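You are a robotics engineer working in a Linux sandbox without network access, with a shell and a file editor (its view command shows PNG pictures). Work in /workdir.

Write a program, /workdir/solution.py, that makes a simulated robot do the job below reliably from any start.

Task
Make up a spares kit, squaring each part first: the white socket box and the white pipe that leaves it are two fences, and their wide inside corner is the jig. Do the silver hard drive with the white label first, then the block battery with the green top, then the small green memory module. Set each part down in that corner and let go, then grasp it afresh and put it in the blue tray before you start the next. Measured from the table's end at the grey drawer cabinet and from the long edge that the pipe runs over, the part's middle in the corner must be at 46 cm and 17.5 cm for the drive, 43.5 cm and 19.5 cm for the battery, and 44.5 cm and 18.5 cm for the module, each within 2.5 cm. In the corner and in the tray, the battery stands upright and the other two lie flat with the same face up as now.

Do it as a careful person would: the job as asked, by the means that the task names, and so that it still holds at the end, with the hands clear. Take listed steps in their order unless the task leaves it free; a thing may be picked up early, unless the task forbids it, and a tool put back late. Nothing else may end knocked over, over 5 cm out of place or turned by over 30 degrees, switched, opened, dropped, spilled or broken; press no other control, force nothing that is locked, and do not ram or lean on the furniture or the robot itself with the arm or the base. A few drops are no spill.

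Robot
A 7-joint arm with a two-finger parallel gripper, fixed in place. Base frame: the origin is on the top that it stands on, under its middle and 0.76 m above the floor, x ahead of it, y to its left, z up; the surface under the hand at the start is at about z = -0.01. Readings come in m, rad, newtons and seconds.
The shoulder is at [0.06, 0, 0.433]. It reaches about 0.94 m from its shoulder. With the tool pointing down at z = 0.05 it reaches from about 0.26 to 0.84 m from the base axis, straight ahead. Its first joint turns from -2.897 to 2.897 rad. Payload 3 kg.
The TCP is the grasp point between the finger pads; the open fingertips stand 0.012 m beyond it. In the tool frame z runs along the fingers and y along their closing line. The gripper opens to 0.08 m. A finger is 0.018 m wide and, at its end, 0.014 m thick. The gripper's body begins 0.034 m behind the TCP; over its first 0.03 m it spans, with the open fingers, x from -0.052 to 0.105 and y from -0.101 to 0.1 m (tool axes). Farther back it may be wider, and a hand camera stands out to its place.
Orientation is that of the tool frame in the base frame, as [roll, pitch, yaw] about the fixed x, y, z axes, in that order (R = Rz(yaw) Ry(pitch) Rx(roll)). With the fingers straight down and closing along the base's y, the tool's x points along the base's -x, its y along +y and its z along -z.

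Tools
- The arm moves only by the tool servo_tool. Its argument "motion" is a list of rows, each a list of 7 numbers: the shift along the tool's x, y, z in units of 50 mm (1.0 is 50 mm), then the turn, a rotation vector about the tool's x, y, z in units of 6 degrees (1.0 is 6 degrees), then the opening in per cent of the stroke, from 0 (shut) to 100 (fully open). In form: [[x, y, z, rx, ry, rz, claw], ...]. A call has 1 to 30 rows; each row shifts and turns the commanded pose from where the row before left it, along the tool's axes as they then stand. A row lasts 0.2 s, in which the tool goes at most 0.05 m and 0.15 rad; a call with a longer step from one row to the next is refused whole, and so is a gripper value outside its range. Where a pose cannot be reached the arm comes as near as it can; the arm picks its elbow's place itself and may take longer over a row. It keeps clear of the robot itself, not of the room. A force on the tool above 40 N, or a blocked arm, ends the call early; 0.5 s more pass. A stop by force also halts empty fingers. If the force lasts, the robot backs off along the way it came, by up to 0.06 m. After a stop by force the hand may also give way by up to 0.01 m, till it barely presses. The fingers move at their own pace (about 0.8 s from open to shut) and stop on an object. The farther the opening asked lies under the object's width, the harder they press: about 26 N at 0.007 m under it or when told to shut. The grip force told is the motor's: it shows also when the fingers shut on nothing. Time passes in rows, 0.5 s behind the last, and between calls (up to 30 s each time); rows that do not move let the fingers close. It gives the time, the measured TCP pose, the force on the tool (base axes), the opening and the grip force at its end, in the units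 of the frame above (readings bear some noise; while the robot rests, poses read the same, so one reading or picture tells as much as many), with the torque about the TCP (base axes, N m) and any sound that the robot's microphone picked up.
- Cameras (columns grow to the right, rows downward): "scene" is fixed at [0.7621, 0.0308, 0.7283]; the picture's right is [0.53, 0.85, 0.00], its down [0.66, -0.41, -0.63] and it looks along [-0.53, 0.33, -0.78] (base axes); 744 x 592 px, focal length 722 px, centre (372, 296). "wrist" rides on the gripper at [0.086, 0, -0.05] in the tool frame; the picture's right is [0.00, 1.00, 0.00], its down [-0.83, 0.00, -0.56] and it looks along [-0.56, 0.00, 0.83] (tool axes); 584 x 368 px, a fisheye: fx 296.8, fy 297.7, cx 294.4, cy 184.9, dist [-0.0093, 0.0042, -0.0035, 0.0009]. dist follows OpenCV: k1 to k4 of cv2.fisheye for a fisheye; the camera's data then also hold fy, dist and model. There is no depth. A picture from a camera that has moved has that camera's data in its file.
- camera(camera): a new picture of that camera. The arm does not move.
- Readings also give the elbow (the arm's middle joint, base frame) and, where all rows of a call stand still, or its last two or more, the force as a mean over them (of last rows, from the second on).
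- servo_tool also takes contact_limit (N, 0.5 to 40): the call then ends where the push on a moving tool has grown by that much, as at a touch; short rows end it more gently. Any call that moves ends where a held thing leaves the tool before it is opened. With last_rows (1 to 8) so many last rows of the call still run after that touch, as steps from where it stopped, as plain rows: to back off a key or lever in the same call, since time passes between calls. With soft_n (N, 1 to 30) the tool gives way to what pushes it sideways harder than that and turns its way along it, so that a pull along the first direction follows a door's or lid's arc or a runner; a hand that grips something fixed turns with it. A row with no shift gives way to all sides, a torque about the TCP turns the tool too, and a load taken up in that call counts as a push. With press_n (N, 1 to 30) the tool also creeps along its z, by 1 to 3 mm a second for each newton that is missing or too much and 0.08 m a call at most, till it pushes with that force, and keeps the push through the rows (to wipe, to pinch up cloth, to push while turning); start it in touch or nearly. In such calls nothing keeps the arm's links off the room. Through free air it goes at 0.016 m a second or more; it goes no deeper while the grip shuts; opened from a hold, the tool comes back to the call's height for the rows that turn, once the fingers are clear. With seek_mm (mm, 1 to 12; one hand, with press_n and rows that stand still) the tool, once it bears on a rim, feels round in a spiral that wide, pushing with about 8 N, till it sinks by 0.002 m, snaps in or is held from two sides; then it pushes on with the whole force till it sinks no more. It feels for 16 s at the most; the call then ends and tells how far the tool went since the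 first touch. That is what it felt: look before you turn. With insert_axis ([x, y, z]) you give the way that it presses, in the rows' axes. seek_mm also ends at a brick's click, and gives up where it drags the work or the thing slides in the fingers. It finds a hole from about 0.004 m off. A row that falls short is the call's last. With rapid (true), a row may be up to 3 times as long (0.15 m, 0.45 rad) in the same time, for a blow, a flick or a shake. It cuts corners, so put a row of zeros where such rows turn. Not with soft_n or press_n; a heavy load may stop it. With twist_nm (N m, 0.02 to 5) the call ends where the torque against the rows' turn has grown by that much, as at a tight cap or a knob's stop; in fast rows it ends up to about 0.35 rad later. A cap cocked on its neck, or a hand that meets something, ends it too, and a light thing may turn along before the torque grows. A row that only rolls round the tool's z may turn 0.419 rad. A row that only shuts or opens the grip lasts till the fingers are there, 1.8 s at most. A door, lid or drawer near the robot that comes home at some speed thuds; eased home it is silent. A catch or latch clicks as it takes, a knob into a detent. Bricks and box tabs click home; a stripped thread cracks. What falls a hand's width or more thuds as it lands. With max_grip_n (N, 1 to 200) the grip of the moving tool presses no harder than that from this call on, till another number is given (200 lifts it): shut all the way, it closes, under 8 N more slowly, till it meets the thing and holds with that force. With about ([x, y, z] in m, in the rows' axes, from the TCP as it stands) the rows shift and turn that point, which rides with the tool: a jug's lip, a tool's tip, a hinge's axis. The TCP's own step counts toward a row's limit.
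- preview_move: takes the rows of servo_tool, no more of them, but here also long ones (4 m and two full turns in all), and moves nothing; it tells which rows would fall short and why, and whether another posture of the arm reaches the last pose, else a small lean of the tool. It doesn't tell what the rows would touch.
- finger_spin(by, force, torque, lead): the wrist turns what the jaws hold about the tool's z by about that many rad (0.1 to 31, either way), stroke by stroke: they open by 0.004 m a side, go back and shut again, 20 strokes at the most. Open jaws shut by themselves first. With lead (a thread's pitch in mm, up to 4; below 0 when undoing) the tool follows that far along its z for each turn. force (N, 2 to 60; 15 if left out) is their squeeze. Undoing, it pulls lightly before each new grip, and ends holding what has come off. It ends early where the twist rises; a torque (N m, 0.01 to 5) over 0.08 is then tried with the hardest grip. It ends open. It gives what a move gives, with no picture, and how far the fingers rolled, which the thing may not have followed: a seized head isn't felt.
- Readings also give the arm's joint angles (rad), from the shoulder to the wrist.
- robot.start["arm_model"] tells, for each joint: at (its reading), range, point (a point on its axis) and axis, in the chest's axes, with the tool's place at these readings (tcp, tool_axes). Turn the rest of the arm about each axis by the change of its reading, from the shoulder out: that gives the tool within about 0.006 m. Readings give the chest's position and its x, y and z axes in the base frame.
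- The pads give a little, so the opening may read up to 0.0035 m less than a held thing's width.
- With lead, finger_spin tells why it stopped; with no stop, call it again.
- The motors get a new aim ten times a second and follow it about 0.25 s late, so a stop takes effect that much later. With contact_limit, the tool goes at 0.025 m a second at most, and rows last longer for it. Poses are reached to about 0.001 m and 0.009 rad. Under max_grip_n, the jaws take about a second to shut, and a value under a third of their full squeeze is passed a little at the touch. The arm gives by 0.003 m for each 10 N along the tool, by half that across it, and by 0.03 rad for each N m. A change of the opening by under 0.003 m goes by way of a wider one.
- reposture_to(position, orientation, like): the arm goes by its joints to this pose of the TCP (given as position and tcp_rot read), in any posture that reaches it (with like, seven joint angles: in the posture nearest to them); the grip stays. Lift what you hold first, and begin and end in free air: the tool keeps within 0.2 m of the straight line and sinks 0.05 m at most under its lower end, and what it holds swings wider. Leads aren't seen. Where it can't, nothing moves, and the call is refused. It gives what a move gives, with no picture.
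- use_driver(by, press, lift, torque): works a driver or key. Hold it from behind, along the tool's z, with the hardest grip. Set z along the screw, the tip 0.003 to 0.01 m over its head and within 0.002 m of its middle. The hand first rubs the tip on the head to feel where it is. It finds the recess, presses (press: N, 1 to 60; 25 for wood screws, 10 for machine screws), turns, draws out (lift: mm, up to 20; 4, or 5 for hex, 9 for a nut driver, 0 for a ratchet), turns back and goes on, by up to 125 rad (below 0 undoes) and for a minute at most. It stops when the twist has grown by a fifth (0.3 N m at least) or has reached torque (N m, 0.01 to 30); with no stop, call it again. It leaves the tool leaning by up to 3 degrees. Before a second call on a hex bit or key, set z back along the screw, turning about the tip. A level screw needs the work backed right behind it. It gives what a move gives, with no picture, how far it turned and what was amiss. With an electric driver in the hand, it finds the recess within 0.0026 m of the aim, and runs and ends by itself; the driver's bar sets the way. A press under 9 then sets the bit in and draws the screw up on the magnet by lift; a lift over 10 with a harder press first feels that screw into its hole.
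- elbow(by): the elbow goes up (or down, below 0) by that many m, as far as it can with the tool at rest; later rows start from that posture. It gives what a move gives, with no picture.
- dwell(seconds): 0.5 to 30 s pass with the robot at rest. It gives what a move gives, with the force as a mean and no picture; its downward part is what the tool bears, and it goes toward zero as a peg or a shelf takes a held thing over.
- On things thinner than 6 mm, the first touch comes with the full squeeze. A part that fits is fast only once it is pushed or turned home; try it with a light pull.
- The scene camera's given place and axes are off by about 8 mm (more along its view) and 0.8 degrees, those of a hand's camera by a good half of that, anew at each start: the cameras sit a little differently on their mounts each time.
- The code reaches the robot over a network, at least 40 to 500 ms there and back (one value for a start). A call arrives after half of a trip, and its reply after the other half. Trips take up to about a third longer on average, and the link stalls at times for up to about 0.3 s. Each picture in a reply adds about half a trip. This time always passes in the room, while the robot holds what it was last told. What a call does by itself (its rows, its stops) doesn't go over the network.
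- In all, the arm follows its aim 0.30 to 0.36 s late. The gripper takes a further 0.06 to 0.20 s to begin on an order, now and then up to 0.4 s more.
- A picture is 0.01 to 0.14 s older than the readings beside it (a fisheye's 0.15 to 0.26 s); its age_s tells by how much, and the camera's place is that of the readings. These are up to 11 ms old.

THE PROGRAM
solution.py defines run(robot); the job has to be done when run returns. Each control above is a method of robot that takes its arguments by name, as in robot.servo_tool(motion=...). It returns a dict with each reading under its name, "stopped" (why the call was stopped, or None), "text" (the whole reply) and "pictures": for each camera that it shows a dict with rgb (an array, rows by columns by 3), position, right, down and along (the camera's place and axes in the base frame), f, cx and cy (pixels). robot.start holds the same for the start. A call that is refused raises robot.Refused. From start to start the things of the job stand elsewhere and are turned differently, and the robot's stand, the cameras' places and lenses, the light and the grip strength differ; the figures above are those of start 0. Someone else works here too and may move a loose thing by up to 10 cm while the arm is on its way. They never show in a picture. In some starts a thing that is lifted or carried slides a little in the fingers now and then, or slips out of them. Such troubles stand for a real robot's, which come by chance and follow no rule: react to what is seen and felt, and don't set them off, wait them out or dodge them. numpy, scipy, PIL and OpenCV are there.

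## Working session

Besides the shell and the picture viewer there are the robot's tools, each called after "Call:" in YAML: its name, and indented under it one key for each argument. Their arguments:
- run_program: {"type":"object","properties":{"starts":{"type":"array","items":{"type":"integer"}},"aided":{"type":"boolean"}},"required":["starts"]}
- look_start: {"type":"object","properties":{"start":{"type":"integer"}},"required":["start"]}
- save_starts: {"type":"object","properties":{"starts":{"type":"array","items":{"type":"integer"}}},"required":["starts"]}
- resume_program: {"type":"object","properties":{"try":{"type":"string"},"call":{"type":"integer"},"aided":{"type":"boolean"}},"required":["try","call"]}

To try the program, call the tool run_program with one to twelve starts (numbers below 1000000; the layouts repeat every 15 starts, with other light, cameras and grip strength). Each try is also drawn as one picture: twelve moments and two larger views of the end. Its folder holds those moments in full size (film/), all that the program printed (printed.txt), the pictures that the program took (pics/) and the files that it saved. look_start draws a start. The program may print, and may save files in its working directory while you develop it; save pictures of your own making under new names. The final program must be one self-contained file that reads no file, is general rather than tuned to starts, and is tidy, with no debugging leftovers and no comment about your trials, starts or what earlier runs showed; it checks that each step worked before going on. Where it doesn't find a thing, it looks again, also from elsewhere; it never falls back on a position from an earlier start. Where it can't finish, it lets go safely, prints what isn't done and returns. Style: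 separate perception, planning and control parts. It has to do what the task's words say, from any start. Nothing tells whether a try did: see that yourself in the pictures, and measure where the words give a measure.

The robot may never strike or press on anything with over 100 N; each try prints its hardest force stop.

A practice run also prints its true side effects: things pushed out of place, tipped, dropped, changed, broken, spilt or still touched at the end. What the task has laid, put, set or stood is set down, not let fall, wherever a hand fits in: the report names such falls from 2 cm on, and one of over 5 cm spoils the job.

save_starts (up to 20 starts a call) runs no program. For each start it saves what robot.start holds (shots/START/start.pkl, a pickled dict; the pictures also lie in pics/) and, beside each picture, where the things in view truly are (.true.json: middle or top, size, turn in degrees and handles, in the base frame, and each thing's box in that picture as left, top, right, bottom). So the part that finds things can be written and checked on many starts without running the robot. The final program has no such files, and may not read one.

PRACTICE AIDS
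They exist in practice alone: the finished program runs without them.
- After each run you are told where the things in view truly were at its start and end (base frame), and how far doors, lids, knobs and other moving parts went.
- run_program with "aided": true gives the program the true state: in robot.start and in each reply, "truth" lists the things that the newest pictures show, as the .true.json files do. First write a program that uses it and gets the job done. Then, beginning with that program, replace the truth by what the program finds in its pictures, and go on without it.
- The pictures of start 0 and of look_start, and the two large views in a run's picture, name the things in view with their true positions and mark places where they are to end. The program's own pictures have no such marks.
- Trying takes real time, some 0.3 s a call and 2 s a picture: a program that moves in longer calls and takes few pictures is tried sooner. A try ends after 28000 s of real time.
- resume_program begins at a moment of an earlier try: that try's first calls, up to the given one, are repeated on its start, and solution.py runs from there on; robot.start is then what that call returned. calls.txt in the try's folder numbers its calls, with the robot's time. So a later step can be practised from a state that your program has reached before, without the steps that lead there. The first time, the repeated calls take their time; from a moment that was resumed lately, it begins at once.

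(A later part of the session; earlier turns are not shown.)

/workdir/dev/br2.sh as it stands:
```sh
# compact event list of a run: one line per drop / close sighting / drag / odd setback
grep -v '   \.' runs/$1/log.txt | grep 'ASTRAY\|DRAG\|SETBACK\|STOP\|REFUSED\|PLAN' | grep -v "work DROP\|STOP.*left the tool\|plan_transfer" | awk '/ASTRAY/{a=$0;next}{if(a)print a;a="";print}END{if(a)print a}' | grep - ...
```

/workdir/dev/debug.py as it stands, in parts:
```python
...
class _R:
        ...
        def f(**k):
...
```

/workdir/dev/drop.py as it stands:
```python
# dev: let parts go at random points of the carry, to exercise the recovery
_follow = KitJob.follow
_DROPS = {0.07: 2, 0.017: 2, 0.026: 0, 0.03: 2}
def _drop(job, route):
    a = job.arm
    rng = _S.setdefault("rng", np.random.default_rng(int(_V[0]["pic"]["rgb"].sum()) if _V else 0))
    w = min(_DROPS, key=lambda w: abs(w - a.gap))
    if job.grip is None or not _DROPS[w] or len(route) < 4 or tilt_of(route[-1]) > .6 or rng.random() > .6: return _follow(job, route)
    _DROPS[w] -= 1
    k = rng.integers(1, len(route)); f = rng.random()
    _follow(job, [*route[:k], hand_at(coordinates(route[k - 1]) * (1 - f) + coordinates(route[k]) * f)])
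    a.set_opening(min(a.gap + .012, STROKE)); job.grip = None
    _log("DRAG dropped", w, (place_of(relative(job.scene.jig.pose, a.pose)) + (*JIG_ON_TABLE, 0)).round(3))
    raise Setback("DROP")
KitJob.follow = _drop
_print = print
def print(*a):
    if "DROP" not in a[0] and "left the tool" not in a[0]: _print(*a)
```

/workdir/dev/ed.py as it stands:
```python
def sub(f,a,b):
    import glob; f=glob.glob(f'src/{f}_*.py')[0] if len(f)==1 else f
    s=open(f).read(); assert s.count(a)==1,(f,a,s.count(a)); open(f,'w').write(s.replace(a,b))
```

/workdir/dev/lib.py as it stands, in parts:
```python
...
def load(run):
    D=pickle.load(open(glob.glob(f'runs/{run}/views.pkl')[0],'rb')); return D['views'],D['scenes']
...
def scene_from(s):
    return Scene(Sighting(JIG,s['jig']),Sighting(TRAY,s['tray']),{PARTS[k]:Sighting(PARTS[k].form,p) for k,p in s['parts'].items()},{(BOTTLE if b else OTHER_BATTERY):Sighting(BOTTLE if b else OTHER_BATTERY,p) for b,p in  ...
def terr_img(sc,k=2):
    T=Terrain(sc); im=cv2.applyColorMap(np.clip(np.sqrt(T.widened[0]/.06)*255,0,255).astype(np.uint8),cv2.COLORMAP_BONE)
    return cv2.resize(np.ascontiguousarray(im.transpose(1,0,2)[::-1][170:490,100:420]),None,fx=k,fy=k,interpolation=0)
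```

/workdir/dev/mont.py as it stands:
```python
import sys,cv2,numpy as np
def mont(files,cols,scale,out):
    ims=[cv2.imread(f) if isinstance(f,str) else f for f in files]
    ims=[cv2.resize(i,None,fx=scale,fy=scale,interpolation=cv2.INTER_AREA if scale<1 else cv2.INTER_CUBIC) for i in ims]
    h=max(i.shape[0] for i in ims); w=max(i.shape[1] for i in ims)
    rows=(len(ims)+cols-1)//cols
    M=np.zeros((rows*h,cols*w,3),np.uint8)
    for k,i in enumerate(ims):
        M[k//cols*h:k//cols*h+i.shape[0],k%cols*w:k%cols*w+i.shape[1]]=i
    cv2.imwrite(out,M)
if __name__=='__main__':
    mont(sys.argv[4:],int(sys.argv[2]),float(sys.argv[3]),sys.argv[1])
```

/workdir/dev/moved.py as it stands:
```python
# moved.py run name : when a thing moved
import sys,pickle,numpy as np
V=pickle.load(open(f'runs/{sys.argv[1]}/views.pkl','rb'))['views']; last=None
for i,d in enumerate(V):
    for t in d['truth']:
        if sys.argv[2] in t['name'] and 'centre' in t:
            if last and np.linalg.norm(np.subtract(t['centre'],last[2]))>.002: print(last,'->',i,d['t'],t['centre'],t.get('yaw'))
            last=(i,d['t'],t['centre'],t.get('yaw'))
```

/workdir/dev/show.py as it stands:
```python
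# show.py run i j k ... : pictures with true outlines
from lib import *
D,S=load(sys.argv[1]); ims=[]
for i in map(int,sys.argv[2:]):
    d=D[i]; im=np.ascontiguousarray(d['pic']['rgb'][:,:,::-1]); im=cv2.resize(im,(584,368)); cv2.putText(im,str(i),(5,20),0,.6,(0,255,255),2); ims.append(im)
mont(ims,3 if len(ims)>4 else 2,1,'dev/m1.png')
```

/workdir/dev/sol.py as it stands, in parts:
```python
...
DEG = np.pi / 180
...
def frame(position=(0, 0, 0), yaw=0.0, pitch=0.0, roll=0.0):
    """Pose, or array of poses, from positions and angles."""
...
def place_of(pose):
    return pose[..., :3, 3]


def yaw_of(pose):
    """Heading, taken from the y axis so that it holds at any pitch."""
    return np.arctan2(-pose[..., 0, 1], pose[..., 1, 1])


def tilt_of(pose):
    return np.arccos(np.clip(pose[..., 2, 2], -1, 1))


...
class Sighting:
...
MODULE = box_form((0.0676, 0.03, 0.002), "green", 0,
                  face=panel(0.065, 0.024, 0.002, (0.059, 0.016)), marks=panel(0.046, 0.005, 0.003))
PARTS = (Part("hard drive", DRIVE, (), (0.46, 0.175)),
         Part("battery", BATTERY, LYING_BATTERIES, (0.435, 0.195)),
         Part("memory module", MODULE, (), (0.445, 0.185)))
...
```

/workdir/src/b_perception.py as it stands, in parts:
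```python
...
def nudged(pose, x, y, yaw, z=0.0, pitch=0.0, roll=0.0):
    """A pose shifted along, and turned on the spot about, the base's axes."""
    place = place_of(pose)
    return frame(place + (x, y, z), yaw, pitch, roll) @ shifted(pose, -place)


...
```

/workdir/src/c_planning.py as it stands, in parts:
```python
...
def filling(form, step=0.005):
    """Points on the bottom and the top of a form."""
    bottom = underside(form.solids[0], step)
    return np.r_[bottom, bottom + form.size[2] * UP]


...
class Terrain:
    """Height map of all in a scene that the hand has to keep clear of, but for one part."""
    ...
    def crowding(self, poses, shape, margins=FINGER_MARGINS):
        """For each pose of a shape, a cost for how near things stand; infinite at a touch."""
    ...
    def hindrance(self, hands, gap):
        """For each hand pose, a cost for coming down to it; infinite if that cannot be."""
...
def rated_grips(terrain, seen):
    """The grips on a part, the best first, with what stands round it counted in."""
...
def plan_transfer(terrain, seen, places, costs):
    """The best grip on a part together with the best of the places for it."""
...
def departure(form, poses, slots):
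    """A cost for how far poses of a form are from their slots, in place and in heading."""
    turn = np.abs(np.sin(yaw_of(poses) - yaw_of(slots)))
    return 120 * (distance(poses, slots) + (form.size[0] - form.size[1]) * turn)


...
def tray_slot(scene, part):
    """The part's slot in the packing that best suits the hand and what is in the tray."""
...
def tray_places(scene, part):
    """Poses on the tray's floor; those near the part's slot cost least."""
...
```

```bash
cd /workdir && grep -v '   \.' runs/021_start32/log.txt | grep -B6 -A1 "c359\] DRAG" | cut -c1-150;  grep -v '   \.' runs/021_start32/log.txt | grep "PLAN" | tail -4;  for c in 495 546 596; do grep -B7 "c$c\] STOP" runs/021_start38/log.txt | sed 's/ q \[.*//' | cut -c1-120; done
```

```text
        bottle230 [0.456 0.632 0.   ] y70 t0 q0.62 err [-3.8 -8.1] -0d tilt 0 m0.37
[645 c334] PLAN w0.03 b0.002 off8 p0 c2.6 -> [0.1008 0.5674 0.0001] tilt 0
[659 c340] LOOK pic65 module2 [0.495 0.403 0.   ] y78 t0 q1.00 err [-0.3  0.6] -0d tilt 0 m0.90 moved 0.4
[698 c359] LOOK pic66 module2 [0.101 0.567 0.   ] y-90 t0 q0.98 err [-0.1  0.4] -0d tilt 0 m0.86 moved 0.1
[698 c359] INJIG memory module True [  4. -12.] [  4. -12.]
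[698 c359] SETBACK in plan_transfer there is no room for the hand at the part or at its place
[698 c359] DRAG [0.1009 0.5674 0.0143] [-0.008  0.024  0.   ]
[704 c364] LOOK pic67 module2 [0.101 0.567 0.   ] y-90 t0 q0.98 err [-0.2  0.3] 0d tilt 0 m0.86 moved 0.1
[573 c293] PLAN w0.017 b0.025 off0 p0 c3.5 -> [0.3317 0.1445 0.0031] tilt 0
[645 c334] PLAN w0.03 b0.002 off8 p0 c2.6 -> [0.1008 0.5674 0.0001] tilt 0
[749 c387] PLAN w0.03 b0.002 off0 p0 c1.5 -> [0.1008 0.5674 0.0001] tilt 0
[786 c407] PLAN w0.03 b0.002 off8 p0 c2.7 -> [0.212  0.2148 0.0031] tilt 0
[1075 c490]    . servo_tool 12 3 [0.5986, -0.0978, 0.0298] F [-0.3, 0.4, 0.0] gap 0.0358
[1080 c491]    . servo_tool 19 3 [0.5979, -0.0978, 0.01] F [-0.2, 0.4, -0.4] gap 0.0358
[1082 c492]    . servo_tool 3  [0.5978, -0.0978, 0.0099] F [0.3, 0.5, 0.1] gap 0.0261
[1084 c493]    . servo_tool 3  [0.5978, -0.0978, 0.0099] F [-0.4, -0.3, 0.2] gap 0.0253
[1084 c493]    . route [39. 41. 43. 46. 49. 52. 54. 54.]
[1087 c494]    . servo_tool 2  [0.5976, -0.0976, 0.0382] F [-0.1, 0.1, 0.1] gap 0.0169
[1088 c495]    . reposture_to 0  [0.5974, -0.0972, 0.0381] F [-0.3, 0.3, -0.4] gap 0.0
[1088 c495] STOP the held thing left the tool; the commanded pose is now the measured one
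[1196 c541]    . servo_tool 1  [0.589, -0.0968, 0.0627] F [0.1, -0.2, 0.2] gap 0.0365
[1199 c542]    . servo_tool 9 3 [0.5893, -0.0966, 0.028] F [-0.3, 0.3, 0.3] gap 0.0365
[1206 c543]    . servo_tool 29 3 [0.5889, -0.0964, 0.0024] F [0.2, -0.8, 0.4] gap 0.0365
[1208 c544]    . servo_tool 3  [0.5889, -0.0966, 0.0024] F [-0.8, -0.7, 0.9] gap 0.0259
[1210 c545]    . servo_tool 3  [0.5889, -0.0966, 0.0024] F [-0.2, 0.0, 0.6] gap 0.0254
[1210 c545]    . route [25. 25. 25. 25. 25.]
[1214 c546]    . servo_tool 2  [0.5887, -0.0965, 0.0243] F [-0.5, 0.5, 0.1] gap 0.0
[1214 c546] STOP stopped in row 2: the held thing left the tool; the commanded pose is now the measured one
[1330 c591]    . servo_tool 29 3 [0.5886, -0.0964, 0.0024] F [0.6, -0.1, 0.3] gap 0.0362
[1333 c592]    . servo_tool 3  [0.5887, -0.0961, 0.0025] F [0.0, -0.8, -0.2] gap 0.0262
[1334 c593]    . servo_tool 3  [0.5887, -0.0961, 0.0025] F [0.1, 0.1, 0.8] gap 0.0254
[1334 c593]    . route [25. 25. 25. 25. 25.]
[1337 c594]    . servo_tool 2  [0.589, -0.0962, 0.0247] F [-1.0, -0.2, -0.7] gap 0.0254
[1338 c595]    . reposture_to 0  [0.5646, -0.0815, 0.0245] F [0.1, -0.2, -0.4] gap 0.0254
[1341 c596]    . reposture_to 0  [0.5566, -0.051, 0.0252] F [-0.1, -0.8, -0.8] gap 0.0002
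[1341 c596] STOP the held thing left the tool; the commanded pose is now the measured one
```

```bash
cd /workdir && cat > dev/t22.py <<'EOF'
from lib import *
V,S=load('021_start32')
print([s['n'] for s in S])
ims=[]
for n in (65,73):
    s=[s for s in S if s['n']==n][0]; sc=scene_from(s); part=PARTS[2]
    sc.parts[part]=Sighting(MODULE,frame((.1008,.5674,0),-np.pi/2))
    T=Terrain(sc,part); G=rated_grips(T,sc.parts[part])
    print([(round(g.cost,1),round(g.held[0,3]*1000),round(yaw_of(g.hand)/DEG),round(tilt_of(g.hand)/DEG)) for g in G[:8]])
    P,c=tray_places(sc,part); c=c+T.crowding(P,filling(MODULE)); print(np.isfinite(c).sum(),{p.name:place_of(x.pose) for p,x in sc.parts.items()},{f.size:place_of(x.pose) for f,x in sc.bystanders.items()})
    ims.append(terr_img(sc))
mont(ims,2,1,'dev/m1.png')
EOF
OMP_NUM_THREADS=1 python3 dev/t22.py 2>&1 | tail
```

```text
[6, 9, 14, 20, 31, 45, 51, 65, 73, 82]
[(np.float64(1.9), 0, -90, 0), (np.float64(2.4), 8, -90, 0), (np.float64(3.0), 0, 90, 0), (np.float64(3.6), 16, -90, 0), (np.float64(3.9), 8, 90, 0), (np.float64(3.9), -8, 90, 0), (np.float64(4.1), -8, -90, 0), (np.float64(4.7), 23, -90, 0)]
242 {'hard drive': array([0.3003, 0.1915, 0.0031]), 'battery': array([0.3319, 0.145 , 0.0031]), 'memory module': array([0.1008, 0.5674, 0.    ])} {(0.026, 0.017, 0.045): array([0.4198, 0.469 , 0.0001]), (0.08, 0.052, 0.23): array([0.4562, 0.6319, 0.0001])}
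[(np.float64(1.9), 0, -90, 0), (np.float64(2.4), 8, -90, 0), (np.float64(3.0), 0, 90, 0), (np.float64(3.6), 16, -90, 0), (np.float64(3.9), 8, 90, 0), (np.float64(3.9), -8, 90, 0), (np.float64(4.1), -8, -90, 0), (np.float64(4.7), 23, -90, 0)]
244 {'hard drive': array([0.3002, 0.1916, 0.0031]), 'battery': array([0.3316, 0.145 , 0.0031]), 'memory module': array([0.1008, 0.5674, 0.    ])} {(0.026, 0.017, 0.045): array([0.4196, 0.469 , 0.0001]), (0.08, 0.052, 0.23): array([0.4547, 0.6308, 0.0001])}
```

View /workdir/dev/m1.png

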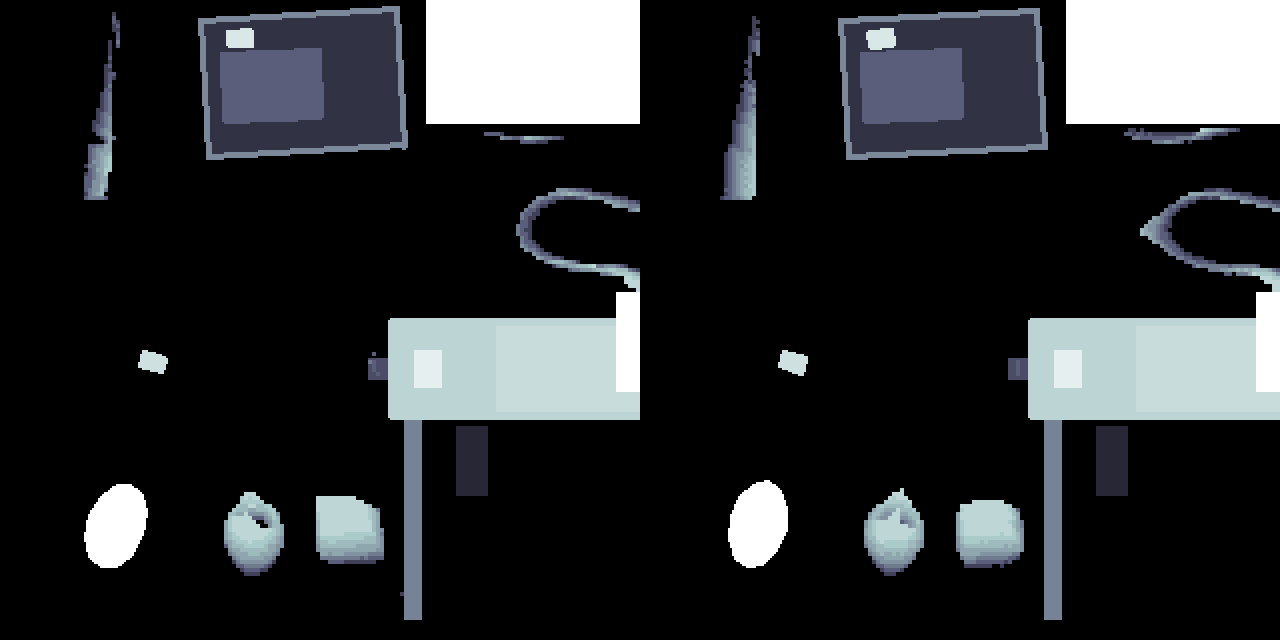

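```bash
cd /workdir && grep -v '   \.' runs/021_start32/log.txt | grep -A7 "SCENE pic6[0-9]" | cut -c1-120
```

```text
[645 c334] SCENE pic65 
        jig40 [0.152 0.525 0.   ] y180 t0 q0.00 m0.00 
        tray18 [0.269 0.189 0.   ] y3 t0 q0.91 err [-0.6  0.4] -0d tilt 0 m0.75 
        drive7 [0.3   0.191 0.003] y2 t0 q0.95 err [-0.7 -0.5] -1d tilt 0 m0.88 
        battery45 [0.332 0.145 0.003] y2 t0 q0.75 err [-0.1  1. ] -1d tilt 0 m0.39 
        module2 [0.495 0.402 0.   ] y78 t0 q0.96 err [-0.2  0.2] -0d tilt 0 m0.79 
        battery45 [0.42  0.469 0.   ] y164 t0 q0.80 err [-0.2 -0. ] -1d tilt 0 m0.42 
        bottle230 [0.456 0.632 0.   ] y70 t0 q0.62 err [-3.8 -8.1] -0d tilt 0 m0.37
```

```bash
cd /workdir && python3 - <<'EOF'
import sys; sys.path.insert(0,'dev')
from ed import sub
sub('c','''def tray_slot(scene, part):
    """The part's slot in the packing that best suits the hand and what is in the tray."""
''','''def tray_slots(scene, part):
    """Each part in its slot, by the packing that best suits the hand and what is in the tray."""
''')
sub('c','''    return slots[costs.argmin(), PARTS.index(part)]
''','''    return {other: Sighting(other.form, slot) for other, slot in zip(PARTS, slots[costs.argmin()])}
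''')
sub('c','''    """Poses on the tray's floor; those near the part's slot cost least."""
''','''    """Poses on the tray's floor; those near the part's slot and off the other slots cost least."""
''')
sub('c','''    return places, departure(part.form, places, tray_slot(scene, part))
''','''    slots = tray_slots(scene, part)
    intrusion = Terrain(replace(scene, parts=slots), part).crowding(places, filling(part.form))
    return places, departure(part.form, places, slots[part].pose) + np.minimum(intrusion, 5)
''')
EOF
cat > dev/t23.py <<'EOF'
# offline planning with noise on the first survey of every layout
from lib import *
import os
if not os.path.exists('dev/firsts.pkl'):
    F={}
    for r in sorted(glob.glob('runs/00[789]_*')+glob.glob('runs/019_*')+glob.glob('runs/021_*')):
        k=int(r.split('start')[1])%15
        try: S=load(r[5:])[1]
        except Exception: continue
        if S and len(S)>2 and len(S[2]['parts'])==3: F[k]=S[2]
    pickle.dump(F,open('dev/firsts.pkl','wb'))
F=pickle.load(open('dev/firsts.pkl','rb')); rng=np.random.default_rng(int(sys.argv[1]))
def noisy(p,s): return nudged(p,*(rng.normal(size=3)*[s,s,s*8]))
for k in ([int(a) for a in sys.argv[3:]] or sorted(F)):
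    res=[];t0=time.time()
    for rep in range(int(sys.argv[2])):
        sc=scene_from(F[k]); tray=sc.tray.pose; cs=[]
        for part in PARTS:
            sc.tray.pose=noisy(tray,.0005)
            for places in (jig_places,tray_places):
                T=Terrain(sc,part)
                try: g,pl=plan_transfer(T,sc.parts[part],*places(sc,part))
                except Setback: cs.append(99); continue
                cs.append(g.cost+T.hindrance((pl@np.linalg.inv(g.held))[None],g.opening)[0]+T.crowding(pl[None],filling(part.form))[0])
                sc.parts[part]=Sighting(part.form,noisy(pl,.001))
        res.append(cs)
    print(k,np.median(res,0).round(1),np.max(res,0).round(1),(np.array(res)==99).sum(0),f'{time.time()-t0:.0f}s',flush=True)
EOF
OMP_NUM_THREADS=1 timeout 570 python3 dev/t23.py 0 6 2>&1 | tail -20
```

```text
0 [4.6 2.6 9.4 1.3 3.6 6.9] [4.6 2.6 9.4 1.3 3.6 7.1] [0 0 0 0 0 0] 19s
1 [4.4 2.6 3.7 1.1 2.7 6.9] [4.4 3.  3.7 1.3 4.3 8.6] [0 0 0 0 0 0] 19s
2 [3.9 3.3 1.  5.9 3.8 5.6] [3.9 3.7 1.  5.9 3.8 9.1] [0 0 0 0 0 0] 19s
3 [4.6 2.9 0.6 0.9 3.  6.7] [4.6 3.3 0.6 0.9 3.  7.6] [0 0 0 0 0 0] 19s
4 [6.3 2.6 0.6 0.9 4.4 6.7] [6.3 2.6 0.6 1.3 4.4 8.9] [0 0 0 0 0 0] 19s
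5 [4.  2.8 1.3 1.1 4.4 5.8] [4.  3.  1.3 1.3 4.4 6.4] [0 0 0 0 0 0] 19s
6 [4.2 2.6 1.  0.9 4.4 6.3] [4.2 3.  1.  1.3 4.4 8.9] [0 0 0 0 0 0] 19s
7 [4.4 2.6 1.7 1.1 2.7 6.5] [4.4 3.  1.7 1.3 2.7 8.2] [0 0 0 0 0 0] 20s
8 [4.  2.6 1.4 0.9 8.3 6.1] [4.  2.6 1.4 1.3 8.3 8.9] [0 0 0 0 0 0] 18s
9 [ 4.9  2.6  0.7  0.9 10.1  6.7] [ 4.9  3.   0.7  1.3 10.1  7.1] [0 0 0 0 0 0] 18s
10 [4.  2.6 3.7 0.9 2.7 6.2] [4.  2.6 3.7 1.3 4.4 9.3] [0 0 0 0 0 0] 18s
11 [4.6 3.1 0.9 1.6 2.9 5.8] [4.6 3.1 0.9 1.9 2.9 7. ] [0 0 0 0 0 0] 19s
12 [4.4 2.7 1.2 1.  3.  6.5] [4.4 3.1 1.2 1.4 3.  8.9] [0 0 0 0 0 0] 18s
13 [4.2 2.6 0.9 0.9 3.4 6.4] [4.2 3.  0.9 0.9 3.4 9. ] [0 0 0 0 0 0] 19s
14 [6.8 2.7 1.6 0.9 4.  6.5] [6.8 3.1 1.6 1.3 4.  6.8] [0 0 0 0 0 0] 18s
```

```bash
cd /workdir; cat src/*.py dev/debug.py dev/drop.py > solution.py && python3 -c "import solution" && echo ok
```

```text
ok
```

Call:
run_program:
  starts: [37,39,25,26,27,28,29,17]
  aided: true

```text
start 37: the program ran to its end; ended at 893 s after 511 calls; force stops 0; side effects: none; picture: runs/022_start37/film.png
truly, at the start (base frame, m): spare hard drive middle [0.406, 0.345, -0.006], turned -127.0 degrees; orange work table top [0.751, 0.907, -0.01], turned -135.0 degrees; blue parts tray top [0.274, 0.476, -0.007], turned -132.0 degrees; block battery middle [0.404, 0.241, 0.014], turned -3.0 degrees; spare memory module middle [0.278, 0.292, -0.008], turned -147.0 degrees; flux cleaner bottle trigger middle [0.423, 0.043, 0.17], turned to -0.0 degrees (shut 0.0, open 20.0); flux cleaner bottle middle [0.41, 0.071, 0.102], turned 115.0 degrees; insulating tape middle [0.509, 0.17, 0.0], turned -135.0 degrees; block battery middle [0.366, 0.172, 0.014], turned -150.0 degrees; foam wiping pad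 middle [0.576, 0.237, 0.002]; socket box switch middle [0.517, 0.41, 0.035], turned to 12.0 degrees (shut -12.0, open 12.0)
truly, at the end (base frame, m): spare hard drive middle [0.297, 0.5, -0.003], turned -43.0 degrees; blue parts tray top [0.274, 0.476, -0.007], turned -132.0 degrees; block battery middle [0.208, 0.462, 0.018], turned 138.0 degrees; spare memory module middle [0.254, 0.425, -0.005], turned -132.0 degrees; socket box switch middle [0.517, 0.41, 0.035], turned to 12.0 degrees (shut -12.0, open 12.0); blue parts tray middle [0.274, 0.476, -0.001], turned -132.0 degrees; block battery middle [0.366, 0.172, 0.014], turned -150.0 degrees; flux cleaner bottle trigger middle [0.423, 0.043, 0.17], turned to -0.0 degrees (shut 0.0, open 20.0); dusting brush middle [0.15, 0.318, -0.006], turned -51.0 degrees; foam wiping pad middle [0.576, 0.237, 0.002]; flux cleaner bottle middle [0.41, 0.071, 0.102], turned 115.0 degrees; insulating tape middle [0.509, 0.17, 0.0], turned -135.0 degrees; hair dryer plug middle [0.665, 0.559, 0.039], turned -135.0 degrees
truly, parts that move: flux cleaner bottle trigger turns from 0 (shut) to 20 (open) degrees: -0 at the start, -0 to -0 on the way, -0 at the end; socket box switch turns from -12 (shut) to 12 (open) degrees: 12 at the start, 12 to 12 on the way, 12 at the end
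Setback: the memory module is not where it was
The kit is complete: all three parts were squared and are in the tray.

start 39: the program ran to its end; ended at 1211 s after 535 calls; force stops 0; side effects: none; picture: runs/022_start39/film.png
truly, at the start (base frame, m): spare hard drive middle [0.406, 0.414, -0.006], turned -127.0 degrees; orange work table top [0.751, 0.907, -0.01], turned -135.0 degrees; blue parts tray top [0.22, 0.475, -0.007], turned -132.0 degrees; block battery middle [0.373, 0.288, 0.014], turned -14.0 degrees; spare memory module middle [0.197, 0.303, -0.008], turned -147.0 degrees; flux cleaner bottle middle [0.41, 0.071, 0.102], turned 115.0 degrees; insulating tape middle [0.509, 0.17, 0.0], turned -135.0 degrees; foam wiping pad middle [0.576, 0.237, 0.002]; block battery middle [0.312, 0.17, 0.014], turned -150.0 degrees; socket box switch middle [0.517, 0.41, 0.035], turned to 12.0 degrees (shut -12.0, open 12.0)
truly, at the end (base frame, m): spare hard drive middle [0.198, 0.453, -0.002], turned 138.0 degrees; blue parts tray top [0.22, 0.475, -0.007], turned -132.0 degrees; block battery middle [0.284, 0.489, 0.018], turned -42.0 degrees; spare memory module middle [0.236, 0.527, -0.004], turned -132.0 degrees; socket box switch middle [0.517, 0.41, 0.035], turned to 12.0 degrees (shut -12.0, open 12.0); blue parts tray middle [0.22, 0.475, -0.001], turned -132.0 degrees; block battery middle [0.312, 0.17, 0.014], turned -150.0 degrees; dusting brush middle [0.096, 0.317, -0.006], turned -51.0 degrees; flux cleaner bottle middle [0.41, 0.071, 0.102], turned 115.0 degrees; foam wiping pad middle [0.576, 0.237, 0.002]; hair dryer plug middle [0.665, 0.559, 0.039], turned -135.0 degrees; insulating tape middle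 [0.509, 0.17, 0.0], turned -135.0 degrees
truly, parts that move: socket box switch turns from -12 (shut) to 12 (open) degrees: 12 at the start, 12 to 12 on the way, 12 at the end; flux cleaner bottle trigger turns from 0 (shut) to 20 (open) degrees: -0 at the start, -0 to -0 on the way, -0 at the end; top spares cabinet drawer slides from 0 (shut) to 355 (open) mm: 0 at the start, 0 to 0 on the way, 0 at the end
Setback: the fingers do not hold the part by its sides
The kit is complete: all three parts were squared and are in the tray.

start 25: the program ran to its end; ended at 1789 s after 856 calls; force stops 0; side effects: none; picture: runs/022_start25/film.png
truly, at the start (base frame, m): spare hard drive middle [0.444, 0.419, -0.006], turned -127.0 degrees; blue parts tray top [0.304, 0.516, -0.007], turned -132.0 degrees; block battery middle [0.426, 0.262, 0.014], turned -42.0 degrees; spare memory module middle [0.356, 0.335, -0.008], turned -147.0 degrees; dusting brush middle [0.18, 0.358, -0.006], turned -51.0 degrees; blue parts tray middle [0.304, 0.516, -0.001], turned -132.0 degrees
truly, at the end (base frame, m): spare hard drive middle [0.327, 0.542, -0.002], turned 138.0 degrees; blue parts tray top [0.305, 0.517, -0.007], turned -132.0 degrees; block battery middle [0.238, 0.504, 0.018], turned -42.0 degrees; spare memory module middle [0.29, 0.466, -0.004], turned 48.0 degrees; socket box switch middle [0.552, 0.445, 0.035], turned to 12.0 degrees (shut -12.0, open 12.0); blue parts tray middle [0.305, 0.517, -0.001], turned -132.0 degrees; block battery middle [0.396, 0.212, 0.014], turned -150.0 degrees; dusting brush middle [0.18, 0.358, -0.006], turned -51.0 degrees; flux cleaner bottle trigger middle [0.458, 0.078, 0.17],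 turned to -0.0 degrees (shut 0.0, open 20.0); foam wiping pad middle [0.612, 0.272, 0.002]; flux cleaner bottle middle [0.445, 0.106, 0.102], turned 115.0 degrees; insulating tape middle [0.544, 0.205, 0.0], turned -135.0 degrees; hair dryer plug middle [0.7, 0.594, 0.039], turned -135.0 degrees
truly, parts that move: socket box switch turns from -12 (shut) to 12 (open) degrees: 12 at the start, 12 to 12 on the way, 12 at the end; flux cleaner bottle trigger turns from 0 (shut) to 20 (open) degrees: -0 at the start, -0 to -0 on the way, -0 at the end
Setback: the fingers do not hold the part by its sides
Setback: there is no way to get at the hard drive
Setback: there is no way to get at the hard drive
The kit is complete: all three parts were squared and are in the tray.

start 26: the program ran to its end; ended at 2210 s after 1102 calls; force stops 0; side effects: none; picture: runs/022_start26/film.png
truly, at the start (base frame, m): spare hard drive middle [0.32, 0.405, 0.004], turned 8.0 degrees; blue parts tray top [0.309, 0.22, 0.003], turned 3.0 degrees; block battery middle [0.361, 0.51, 0.024], turned 128.0 degrees; spare memory module middle [0.492, 0.398, 0.002], turned -12.0 degrees; hair dryer plug middle [-0.065, 0.475, 0.049], turned 0.0 degrees; network plug middle [-0.134, 0.586, 0.005], turned -47.0 degrees; network plug middle [-0.163, 0.573, 0.005], turned -17.0 degrees; socket box switch middle [0.145, 0.476, 0.045], turned to 12.0 degrees (shut -12.0, open 12.0); three-pin plug middle [-0.265, 0.621, 0.02], turned 25.0 degrees; usb plug middle [-0.273, 0.541, 0.004], turned 178.0 degrees; phone charger usb plug middle [-0.308, 0.575, 0.012], turned -179.0 degrees; blue network lead middle [-0.312, 0.616, 0.014]; spare white lead middle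 [-0.32, 0.597, 0.016]; phone charger lead middle [-0.292, 0.646, 0.003]; slim disc drive middle [-0.294, 0.38, 0.027], turned -4.0 degrees; looped white lead middle [-0.306, 0.66, 0.01]
truly, at the end (base frame, m): spare hard drive middle [0.276, 0.219, 0.008], turned 93.0 degrees; orange work table top [-0.373, 0.29, 0.0], turned 0.0 degrees; blue parts tray top [0.309, 0.22, 0.003], turned 3.0 degrees; block battery middle [0.358, 0.268, 0.028], turned 3.0 degrees; spare memory module middle [0.357, 0.204, 0.006], turned -177.0 degrees; block battery middle [0.459, 0.5, 0.024], turned -15.0 degrees; flux cleaner bottle middle [0.46, 0.64, 0.112], turned -110.0 degrees; socket box switch middle [0.145, 0.476, 0.045], turned to 12.0 degrees (shut -12.0, open 12.0); dusting brush middle [0.508, 0.244, 0.004], turned 84.0 degrees; blue parts tray middle [0.309, 0.22, 0.009], turned 3.0 degrees; insulating tape middle [0.32, 0.64, 0.01], turned 0.0 degrees; foam wiping pad middle [0.225, 0.64, 0.012]
truly, parts that move: socket box switch turns from -12 (shut) to 12 (open) degrees: 12 at the start, 12 to 12 on the way, 12 at the end; flux cleaner bottle trigger turns from 0 (shut) to 20 (open) degrees: -0 at the start, -0 to -0 on the way, -0 at the end; top spares cabinet drawer slides from 0 (shut) to 355 (open) mm: 0 at the start, 0 to 0 on the way, 0 at the end; second spares cabinet drawer slides from 0 (shut) to 355 (open) mm: 0 at the start, 0 to 0 on the way, 0 at the end
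Setback: the fingers do not hold the part by its sides
The kit is complete: all three parts were squared and are in the tray.

start 27: the program ran to its end; ended at 1573 s after 727 calls; force stops 0; side effects: none; picture: runs/022_start27/film.png
truly, at the start (base frame, m): spare hard drive middle [0.521, 0.076, -0.006], turned -172.0 degrees; orange work table top [1.173, 0.11, -0.01], turned 180.0 degrees; blue parts tray top [0.53, 0.209, -0.007], turned -177.0 degrees; block battery middle [0.489, -0.136, 0.014], turned 62.0 degrees; spare memory module middle [0.432, 0.02, -0.008], turned 168.0 degrees; dusting brush middle [0.331, 0.185, -0.006], turned -96.0 degrees; blue parts tray middle [0.53, 0.209, -0.001], turned -177.0 degrees
truly, at the end (base frame, m): spare hard drive middle [0.562, 0.212, -0.002], turned -86.0 degrees; blue parts tray top [0.53, 0.209, -0.007], turned -177.0 degrees; block battery middle [0.475, 0.249, 0.018], turned 3.0 degrees; spare memory module middle [0.479, 0.187, -0.004], turned 3.0 degrees; socket box switch middle [0.655, -0.076, 0.035], turned to 12.0 degrees (shut -12.0, open 12.0); blue parts tray middle [0.53, 0.209, -0.001], turned -177.0 degrees; block battery middle [0.38, -0.071, 0.014], turned 165.0 degrees; dusting brush middle [0.331, 0.185, -0.006], turned -96.0 degrees; flux cleaner bottle trigger middle [0.329, -0.269, 0.17], turned to -0.0 degrees (shut 0.0, open 20.0); foam wiping pad middle [0.575, -0.24, 0.002]; flux cleaner bottle middle [0.34, -0.24, 0.102], turned 70.0 degrees; insulating tape middle [0.48, -0.24, 0.0], turned 180.0 degrees
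truly, parts that move: socket box switch turns from -12 (shut) to 12 (open) degrees: 12 at the start, 12 to 12 on the way, 12 at the end; flux cleaner bottle trigger turns from 0 (shut) to 20 (open) degrees: -0 at the start, -0 to -0 on the way, -0 at the end
The kit is complete: all three parts were squared and are in the tray.

start 28: the program ran to its end; ended at 1142 s after 608 calls; force stops 0; side effects: none; picture: runs/022_start28/film.png
truly, at the start (base frame, m): spare hard drive middle [0.399, 0.38, -0.006], turned -127.0 degrees; orange work table top [0.751, 0.907, -0.01], turned -135.0 degrees; blue parts tray top [0.266, 0.484, -0.007], turned -132.0 degrees; block battery middle [0.385, 0.279, 0.014], turned 110.0 degrees; spare memory module middle [0.266, 0.246, -0.008], turned -147.0 degrees; flux cleaner bottle trigger middle [0.423, 0.043, 0.17], turned to -0.0 degrees (shut 0.0, open 20.0); flux cleaner bottle middle [0.41, 0.071, 0.102], turned 115.0 degrees; insulating tape middle [0.509, 0.17, 0.0], turned -135.0 degrees; foam wiping pad middle [0.576, 0.237, 0.002]; block battery middle [0.358, 0.18, 0.014], turned -150.0 degrees; socket box switch middle [0.517, 0.41, 0.035], turned to 12.0 degrees (shut -12.0, open 12.0); hair dryer plug middle [0.665, 0.559, 0.039], turned -135.0 degrees; blue parts tray middle [0.266, 0.484, -0.001], turned -132.0 degrees; dusting brush middle [0.142, 0.326, -0.006], turned -51.0 degrees
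truly, at the end (base frame, m): spare hard drive middle [0.288, 0.508, -0.002], turned 138.0 degrees; blue parts tray top [0.266, 0.484, -0.007], turned -132.0 degrees; block battery middle [0.258, 0.415, 0.018], turned 138.0 degrees; spare memory module middle [0.22, 0.455, -0.004], turned -132.0 degrees; socket box switch middle [0.517, 0.41, 0.035], turned to 12.0 degrees (shut -12.0, open 12.0); blue parts tray middle [0.266, 0.484, -0.001], turned -132.0 degrees; block battery middle [0.358, 0.18, 0.014], turned -150.0 degrees; flux cleaner bottle trigger middle [0.423, 0.043, 0.17], turned to -0.0 degrees (shut 0.0, open 20.0); dusting brush middle [0.142, 0.326, -0.006], turned -51.0 degrees; foam wiping pad middle [0.576, 0.237, 0.002]; flux cleaner bottle middle [0.41, 0.071, 0.102], turned 115.0 degrees; insulating tape middle [0.509, 0.17, 0.0], turned -135.0 degrees; hair dryer plug middle [0.665, 0.559, 0.039], turned -135.0 degrees
truly, parts that move: flux cleaner bottle trigger turns from 0 (shut) to 20 (open) degrees: -0 at the start, -0 to -0 on the way, -0 at the end; socket box switch turns from -12 (shut) to 12 (open) degrees: 12 at the start, 12 to 12 on the way, 12 at the end; top spares cabinet drawer slides from 0 (shut) to 355 (open) mm: 0 at the start, 0 to 0 on the way, 0 at the end
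The kit is complete: all three parts were squared and are in the tray.

start 29: the program ran to its end; ended at 1108 s after 616 calls; force stops 0; side effects: none; picture: runs/022_start29/film.png
truly, at the start (base frame, m): spare hard drive middle [0.613, 0.045, -0.006], turned -172.0 degrees; blue parts tray top [0.53, 0.219, -0.007], turned -177.0 degrees; block battery middle [0.438, -0.081, 0.014], turned -104.0 degrees; spare memory module middle [0.429, 0.062, -0.008], turned 168.0 degrees; flux cleaner bottle middle [0.34, -0.24, 0.102], turned 70.0 degrees; insulating tape middle [0.48, -0.24, 0.0], turned 180.0 degrees; foam wiping pad middle [0.575, -0.24, 0.002]; block battery middle [0.38, -0.061, 0.014], turned 165.0 degrees; socket box switch middle [0.655, -0.076, 0.035], turned to 12.0 degrees (shut -12.0, open 12.0)
truly, at the end (base frame, m): spare hard drive middle [0.563, 0.221, -0.003], turned 93.0 degrees; blue parts tray top [0.531, 0.219, -0.007], turned -177.0 degrees; block battery middle [0.474, 0.256, 0.018], turned 93.0 degrees; spare memory module middle [0.481, 0.197, -0.005], turned -177.0 degrees; socket box switch middle [0.655, -0.076, 0.035], turned to 12.0 degrees (shut -12.0, open 12.0); blue parts tray middle [0.531, 0.219, -0.001], turned -177.0 degrees; block battery middle [0.38, -0.061, 0.014], turned 165.0 degrees; dusting brush middle [0.331, 0.195, -0.006], turned -96.0 degrees; hair dryer plug middle [0.865, -0.075, 0.039], turned 180.0 degrees; flux cleaner bottle trigger middle [0.329, -0.269, 0.17], turned to -0.0 degrees (shut 0.0, open 20.0); foam wiping pad middle [0.575, -0.24, 0.002]; flux cleaner bottle middle [0.34, -0.24, 0.102], turned 70.0 degrees; insulating tape middle [0.48, -0.24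, 0.0], turned 180.0 degrees
truly, parts that move: socket box switch turns from -12 (shut) to 12 (open) degrees: 12 at the start, 12 to 12 on the way, 12 at the end; flux cleaner bottle trigger turns from 0 (shut) to 20 (open) degrees: -0 at the start, -0 to -0 on the way, -0 at the end
Setback: the fingers do not hold the part by its sides
The kit is complete: all three parts were squared and are in the tray.

start 17: the program ran to its end; ended at 2270 s after 1159 calls; force stops 0; side effects: none; picture: runs/022_start17/film.png
truly, at the start (base frame, m): spare hard drive middle [0.278, 0.377, 0.004], turned 8.0 degrees; orange work table top [-0.372, 0.29, 0.0], turned 0.0 degrees; blue parts tray top [0.27, 0.189, 0.003], turned 3.0 degrees; block battery middle [0.37, 0.496, 0.024], turned 0.0 degrees; spare memory module middle [0.495, 0.402, 0.002], turned -12.0 degrees; socket box switch middle [0.145, 0.476, 0.045], turned to 12.0 degrees (shut -12.0, open 12.0); hair dryer plug middle [-0.065, 0.475, 0.049], turned 0.0 degrees; foam wiping pad middle [0.225, 0.64, 0.012]; block battery middle [0.42, 0.469, 0.024], turned -15.0 degrees; blue parts tray middle [0.27, 0.189, 0.009], turned 3.0 degrees; insulating tape middle [0.32, 0.64, 0.01], turned 0.0 degrees; flux cleaner bottle middle [0.46, 0.64, 0.112], turned -110.0 degrees; network plug middle [-0.134, 0.586, 0.005], turned -47.0 degrees; hair dryer cord middle [-0.108, 0.226, 0.006]
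truly, at the end (base frame, m): spare hard drive middle [0.304, 0.19, 0.008], turned -177.0 degrees; orange work table top [-0.372, 0.29, 0.0], turned 0.0 degrees; blue parts tray top [0.27, 0.189, 0.003], turned 3.0 degrees; block battery middle [0.335, 0.144, 0.028], turned -177.0 degrees; spare memory module middle [0.215, 0.202, 0.006], turned -87.0 degrees; block battery middle [0.42, 0.469, 0.024], turned -15.0 degrees; socket box switch middle [0.145, 0.476, 0.045], turned to 12.0 degrees (shut -12.0, open 12.0); flux cleaner bottle middle [0.46, 0.64, 0.112], turned -110.0 degrees; dusting brush middle [0.469, 0.213, 0.004], turned 84.0 degrees; blue parts tray middle [0.27, 0.189, 0.009], turned 3.0 degrees; insulating tape middle [0.32, 0.64, 0.01], turned 0.0 degrees; foam wiping pad middle [0.226, 0.643, 0.012]
truly, parts that move: socket box switch turns from -12 (shut) to 12 (open) degrees: 12 at the start, 12 to 12 on the way, 12 at the end; flux cleaner bottle trigger turns from 0 (shut) to 20 (open) degrees: -0 at the start, -0 to -0 on the way, -0 at the end; top spares cabinet drawer slides from 0 (shut) to 355 (open) mm: 0 at the start, 0 to 0 on the way, 0 at the end; second spares cabinet drawer slides from 0 (shut) to 355 (open) mm: 0 at the start, 0 to 0 on the way, 0 at the end
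Setback: the hard drive is not where it was
Setback: the fingers do not hold the part by its sides
Setback: the fingers do not hold the part by its sides
Setback: the fingers do not hold the part by its sides
The kit is complete: all three parts were squared and are in the tray.
```

```bash
cd /workdir; for s in 25 26 17; do echo == $s; sh dev/br2.sh 022_start$s 100 | grep -v "PLAN.* c[0-4]\.\|dropped\|SLIP\|SETBACK in"; done
```

```text
== 25
[199 c98] ASTRAY pic25 drive7 [ 0.443  0.419 -0.01 ] y52 t0 q0.90 err [-0.2  0.3] 0d tilt 0 m0.78
[305 c150] ASTRAY pic36 drive7 [0.604 0.368 0.02 ] y116 t15 q0.71 err [-1.1  0.3] 1d tilt 15 m0.43
[305 c150] PLAN w0.07 b0.003 off2 p0 c7.0 -> [ 0.7376  0.4132 -0.0096] tilt 14
[406 c198] ASTRAY pic47 drive7 [ 0.645  0.389 -0.004] y135 t11 q0.67 err [-0.8 -0.9] -0d tilt 11 m0.
[406 c198] DRAG [0.6462 0.39   0.0154] [0.032 0.024 0.   ]
[503 c245] ASTRAY pic58 drive7 [ 0.655  0.397 -0.01 ] y135 t0 q0.91 err [ 0.3 -0.5] -0d tilt 0 m0.68
[503 c245] DRAG [0.6553 0.3975 0.0096] [0.024 0.016 0.   ]
[600 c294] ASTRAY pic69 drive7 [ 0.669  0.406 -0.01 ] y135 t0 q0.91 err [-0.5  0.1] 0d tilt 0 m0.76
[670 c325]  the fingers do not hold the part by its sides
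[746 c367] ASTRAY pic82 drive7 [ 0.456  0.369 -0.01 ] y137 t0 q0.96 err [-0.1 -0.5] -0d tilt 0 m0.89
[901 c439] ASTRAY pic95 drive7 [ 0.836  0.732 -0.01 ] y44 t0 q0.46 err [212.7 346.1] -88d tilt 16 m0
[901 c439]  there is no way to get at the hard drive
[940 c459]  there is no way to get at the hard drive
[1020 c497] ASTRAY pic110 drive7 [0.622 0.387 0.02 ] y132 t16 q0.65 err [-0.8  0.5] 0d tilt 16 m0.35
[1020 c497] PLAN w0.07 b0.004 off2 p0 c5.5 -> [ 0.715   0.3906 -0.0096] tilt 16
[1343 c655] ASTRAY pic136 battery45 [ 0.57   0.355 -0.011] y135 t0 q0.89 err [-0.2 -0.5] -0d tilt 0 
[1513 c724] ASTRAY pic149 battery45 [ 0.631  0.409 -0.011] y135 t0 q0.89 err [-0.2  0.4] -1d tilt 0 
== 26
[186 c102] ASTRAY pic25 drive7 [0.255 0.499 0.002] y54 t2 q0.95 err [-0.1  0.4] -0d tilt 2 m0.85
[264 c137]  the fingers do not hold the part by its sides
[331 c175] ASTRAY pic38 drive7 [0.261 0.559 0.   ] y2 t0 q0.97 err [-0.6 -0.3] -0d tilt 0 m0.91
[480 c249] ASTRAY pic51 drive7 [0.217 0.561 0.   ] y104 t0 q0.93 err [-0.1 -0.1] 0d tilt 0 m0.76
[480 c249] DRAG [0.2169 0.5609 0.0197] [0.048 0.    0.   ]
[566 c291] ASTRAY pic62 drive7 [0.242 0.563 0.   ] y106 t0 q0.97 err [-0.4  0.6] -0d tilt 0 m0.90
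[659 c339] ASTRAY pic73 drive7 [0.244 0.562 0.   ] y106 t0 q0.97 err [-0.2 -0.2] -0d tilt 0 m0.90
[806 c412] ASTRAY pic86 drive7 [0.264 0.507 0.   ] y63 t0 q0.99 err [-0.   0.4] -0d tilt 0 m0.94
[902 c461] ASTRAY pic97 drive7 [0.218 0.546 0.   ] y103 t0 q0.93 err [ 0.1 -0.2] -0d tilt 0 m0.77
[902 c461] DRAG [0.2181 0.5458 0.0197] [0.048 0.016 0.   ]
[991 c506] ASTRAY pic108 drive7 [0.244 0.555 0.   ] y103 t0 q0.98 err [-0.8  0.5] 0d tilt 0 m0.92
[1229 c624] ASTRAY pic128 battery17 [0.194 0.563 0.   ] y-2 t0 q0.90 err [-1.6  0.5] -90d tilt 90 m0
[1229 c624] PLAN w0.026 b0.009 off-3 p20 c17.0 -> [0.2857 0.3632 0.0226] tilt 62
[1363 c685] ASTRAY pic139 battery45 [0.292 0.375 0.   ] y149 t0 q0.85 err [-0.8 -0.3] -1d tilt 0 m0.
[1481 c737] ASTRAY pic150 battery17 [0.206 0.572 0.   ] y12 t0 q0.90 err [1.1 0.4] 89d tilt 90 m0.75
[1481 c737] PLAN w0.026 b0.007 off12 p8 c17.6 -> [0.2481 0.0502 0.0226] tilt 74
[1614 c801] ASTRAY pic161 battery45 [0.26  0.055 0.   ] y105 t0 q0.91 err [0.1 0.8] -0d tilt 0 m0.73
[1729 c852] ASTRAY pic172 battery45 [0.258 0.057 0.   ] y103 t0 q0.93 err [-0.6  0.6] 0d tilt 0 m0.7
[1998 c989] ASTRAY pic192 module2 [0.112 0.58  0.   ] y56 t0 q1.00 err [-0.7 -0.1] -0d tilt 0 m0.95
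[2097 c1042] ASTRAY pic203 module2 [0.084 0.625 0.   ] y120 t0 q1.00 err [-0.3 -0.2] 0d tilt 0 m0.94
== 17
[236 c127] ASTRAY pic27 drive7 [0.288 0.424 0.   ] y90 t0 q0.89 err [ 0.9 -0.6] 0d tilt 0 m0.72
[257 c136] DRAG [0.2874 0.4246 0.0196] [ 0.    -0.016  0.   ]
[262 c141]  the hard drive is not where it was
[331 c180] ASTRAY pic39 drive7 [0.259 0.373 0.   ] y83 t0 q0.94 err [ 0.5 -0.4] 0d tilt 0 m0.81
[427 c231] ASTRAY pic50 drive7 [0.259 0.372 0.   ] y83 t0 q0.87 err [ 0.2 -1. ] 0d tilt 0 m0.69
[527 c284] ASTRAY pic61 drive7 [0.255 0.478 0.002] y137 t1 q0.90 err [ 0.7 -0.8] -0d tilt 2 m0.73
[559 c298]  the fingers do not hold the part by its sides
[630 c339] ASTRAY pic72 drive7 [0.087 0.578 0.   ] y90 t0 q0.80 err [ 0.2 -0.3] -0d tilt 0 m0.50
[769 c411] ASTRAY pic85 drive7 [0.085 0.578 0.   ] y92 t0 q0.81 err [ 0.2 -0.9] 0d tilt 0 m0.52
[850 c450]  the fingers do not hold the part by its sides
[916 c489] ASTRAY pic99 drive7 [0.305 0.187 0.003] y3 t0 q0.88 err [ 0.7 -0.6] -0d tilt 0 m0.76
[1026 c546] ASTRAY pic110 drive7 [0.177 0.584 0.013] y1 t15 q0.77 err [-0.7 -0. ] -0d tilt 15 m0.51
[1026 c546] PLAN w0.07 b0.005 off-21 p0 c7.6 -> [0.0692 0.6285 0.0004] tilt 15
[1126 c600] ASTRAY pic121 drive7 [0.094 0.617 0.   ] y109 t0 q0.91 err [ 0.1 -0.6] -0d tilt 0 m0.76
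[1279 c676]  the fingers do not hold the part by its sides
[1365 c719] ASTRAY pic141 battery45 [0.255 0.546 0.   ] y122 t0 q0.81 err [-0. -0.] 0d tilt 0 m0.62
[1483 c770] ASTRAY pic152 battery45 [0.227 0.552 0.   ] y114 t0 q0.86 err [ 0.5 -0.3] 1d tilt 0 m0.6
[1599 c821] ASTRAY pic163 battery45 [0.179 0.597 0.   ] y96 t0 q0.71 err [ 0.2 -0.1] -0d tilt 0 m0.4
[1599 c821] PLAN w0.017 b0.025 off3 p0 c5.1 -> [0.116  0.5504 0.0004] tilt 0
[1710 c870] ASTRAY pic174 battery45 [0.179 0.583 0.   ] y97 t0 q0.69 err [-0.  -0.4] -0d tilt 0 m0.4
[1955 c994] ASTRAY pic194 module2 [0.182 0.523 0.043] y65 t1 q0.66 err [ 0.5 -0.9] -1d tilt 0 m0.40
[2064 c1051] ASTRAY pic205 module2 [0.132 0.57  0.01 ] y138 t16 q0.78 err [ 0.7 -0.9] -0d tilt 15 m0
[2064 c1051] DRAG [0.1252 0.5759 0.0224] [-0.04  0.04  0.  ]
[2158 c1099] ASTRAY pic216 module2 [0.11  0.589 0.   ] y133 t0 q0.98 err [ 0.1 -0.8] 0d tilt 0 m0.91
```

```bash
cd /workdir && grep -v '   \.' runs/022_start25/log.txt | grep -A22 "c367\] ASTRAY" | grep "ASTRAY\|SETB\|drive7\|SCENE" | cut -c1-130; grep -B12 -A1 "SETBACK in work" runs/022_start25/log.txt | grep "c39[0-9]\|c40[0-9]\|c38[0-9]" | sed 's/ q \[.*//' | cut -c1-110 | tail -9; python3 dev/show.py 022_start25 86 88 92 106 108 109 && echo ok
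```

```text
[746 c367] ASTRAY pic82 drive7 [ 0.456  0.369 -0.01 ] y137 t0 q0.96 err [-0.1 -0.5] -0d tilt 0 m0.89
[758 c371] LOOK pic82 drive7 [ 0.456  0.37  -0.01 ] y136 t0 q0.99 err [-0.3  0. ] -1d tilt 0 m0.89 moved 0.6
[801 c389] LOOK pic83 drive7 [ 0.668  0.412 -0.01 ] y-45 t0 q0.77 err [ 0.5 -1. ] 0d tilt 0 m0.49 moved 1.4
[806 c392] LOOK pic84 drive7 [ 0.668  0.412 -0.01 ] y-45 t0 q0.78 err [ 0.6 -0.5] -0d tilt 0 m0.51 moved 0.4
[826 c399] SETBACK in work the held thing left the tool; the commanded pose is now the measured one
[862 c420] SCENE pic90 
[862 c420] ASTRAY pic90 drive7 [ 0.818  0.741 -0.01 ] y135 t0 q0.51 err [194.9 355.2] 3d tilt 16 m0.19
[901 c439] ASTRAY pic95 drive7 [ 0.836  0.732 -0.01 ] y44 t0 q0.46 err [212.7 346.1] -88d tilt 16 m0.15
[901 c439] SETBACK in plan_transfer there is no room for the hand at the part or at its place
[901 c439] SETBACK in plan_drag there is no way to get at the hard drive
[901 c439] SETBACK in work there is no way to get at the hard drive
[940 c459] SCENE pic100 
[815 c395]    . servo_tool 18 3 [0.6673, 0.4118, 0.0022] F [0.1, 0.1, 0.5] gap 0.0791
[818 c396]    . servo_tool 3  [0.6673, 0.4118, 0.0024] F [-0.2, -0.2, 0.0] gap 0.0696
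[819 c397]    . servo_tool 3  [0.6673, 0.4118, 0.0024] F [-0.1, -0.4, -0.1] gap 0.069
[819 c397]    . route [58. 59. 59. 59. 21. 37. 37. 37.]
[823 c398]    . servo_tool 4  [0.6673, 0.4119, 0.0577] F [-0.4, -0.5, -0.6] gap 0.069
[826 c399]    . reposture_to 0  [0.6109, 0.3802, 0.0595] F [-0.4, -1.0, -0.1] gap 0.0001
[826 c399] STOP the held thing left the tool; the commanded pose is now the measured one
[826 c399] SETBACK in work the held thing left the tool; the commanded pose is now the measured one
[827 c400]    . dwell 0  [0.6109, 0.3802, 0.0594] F [-0.2, -0.5, 0.5] gap 0.0001
ok
```

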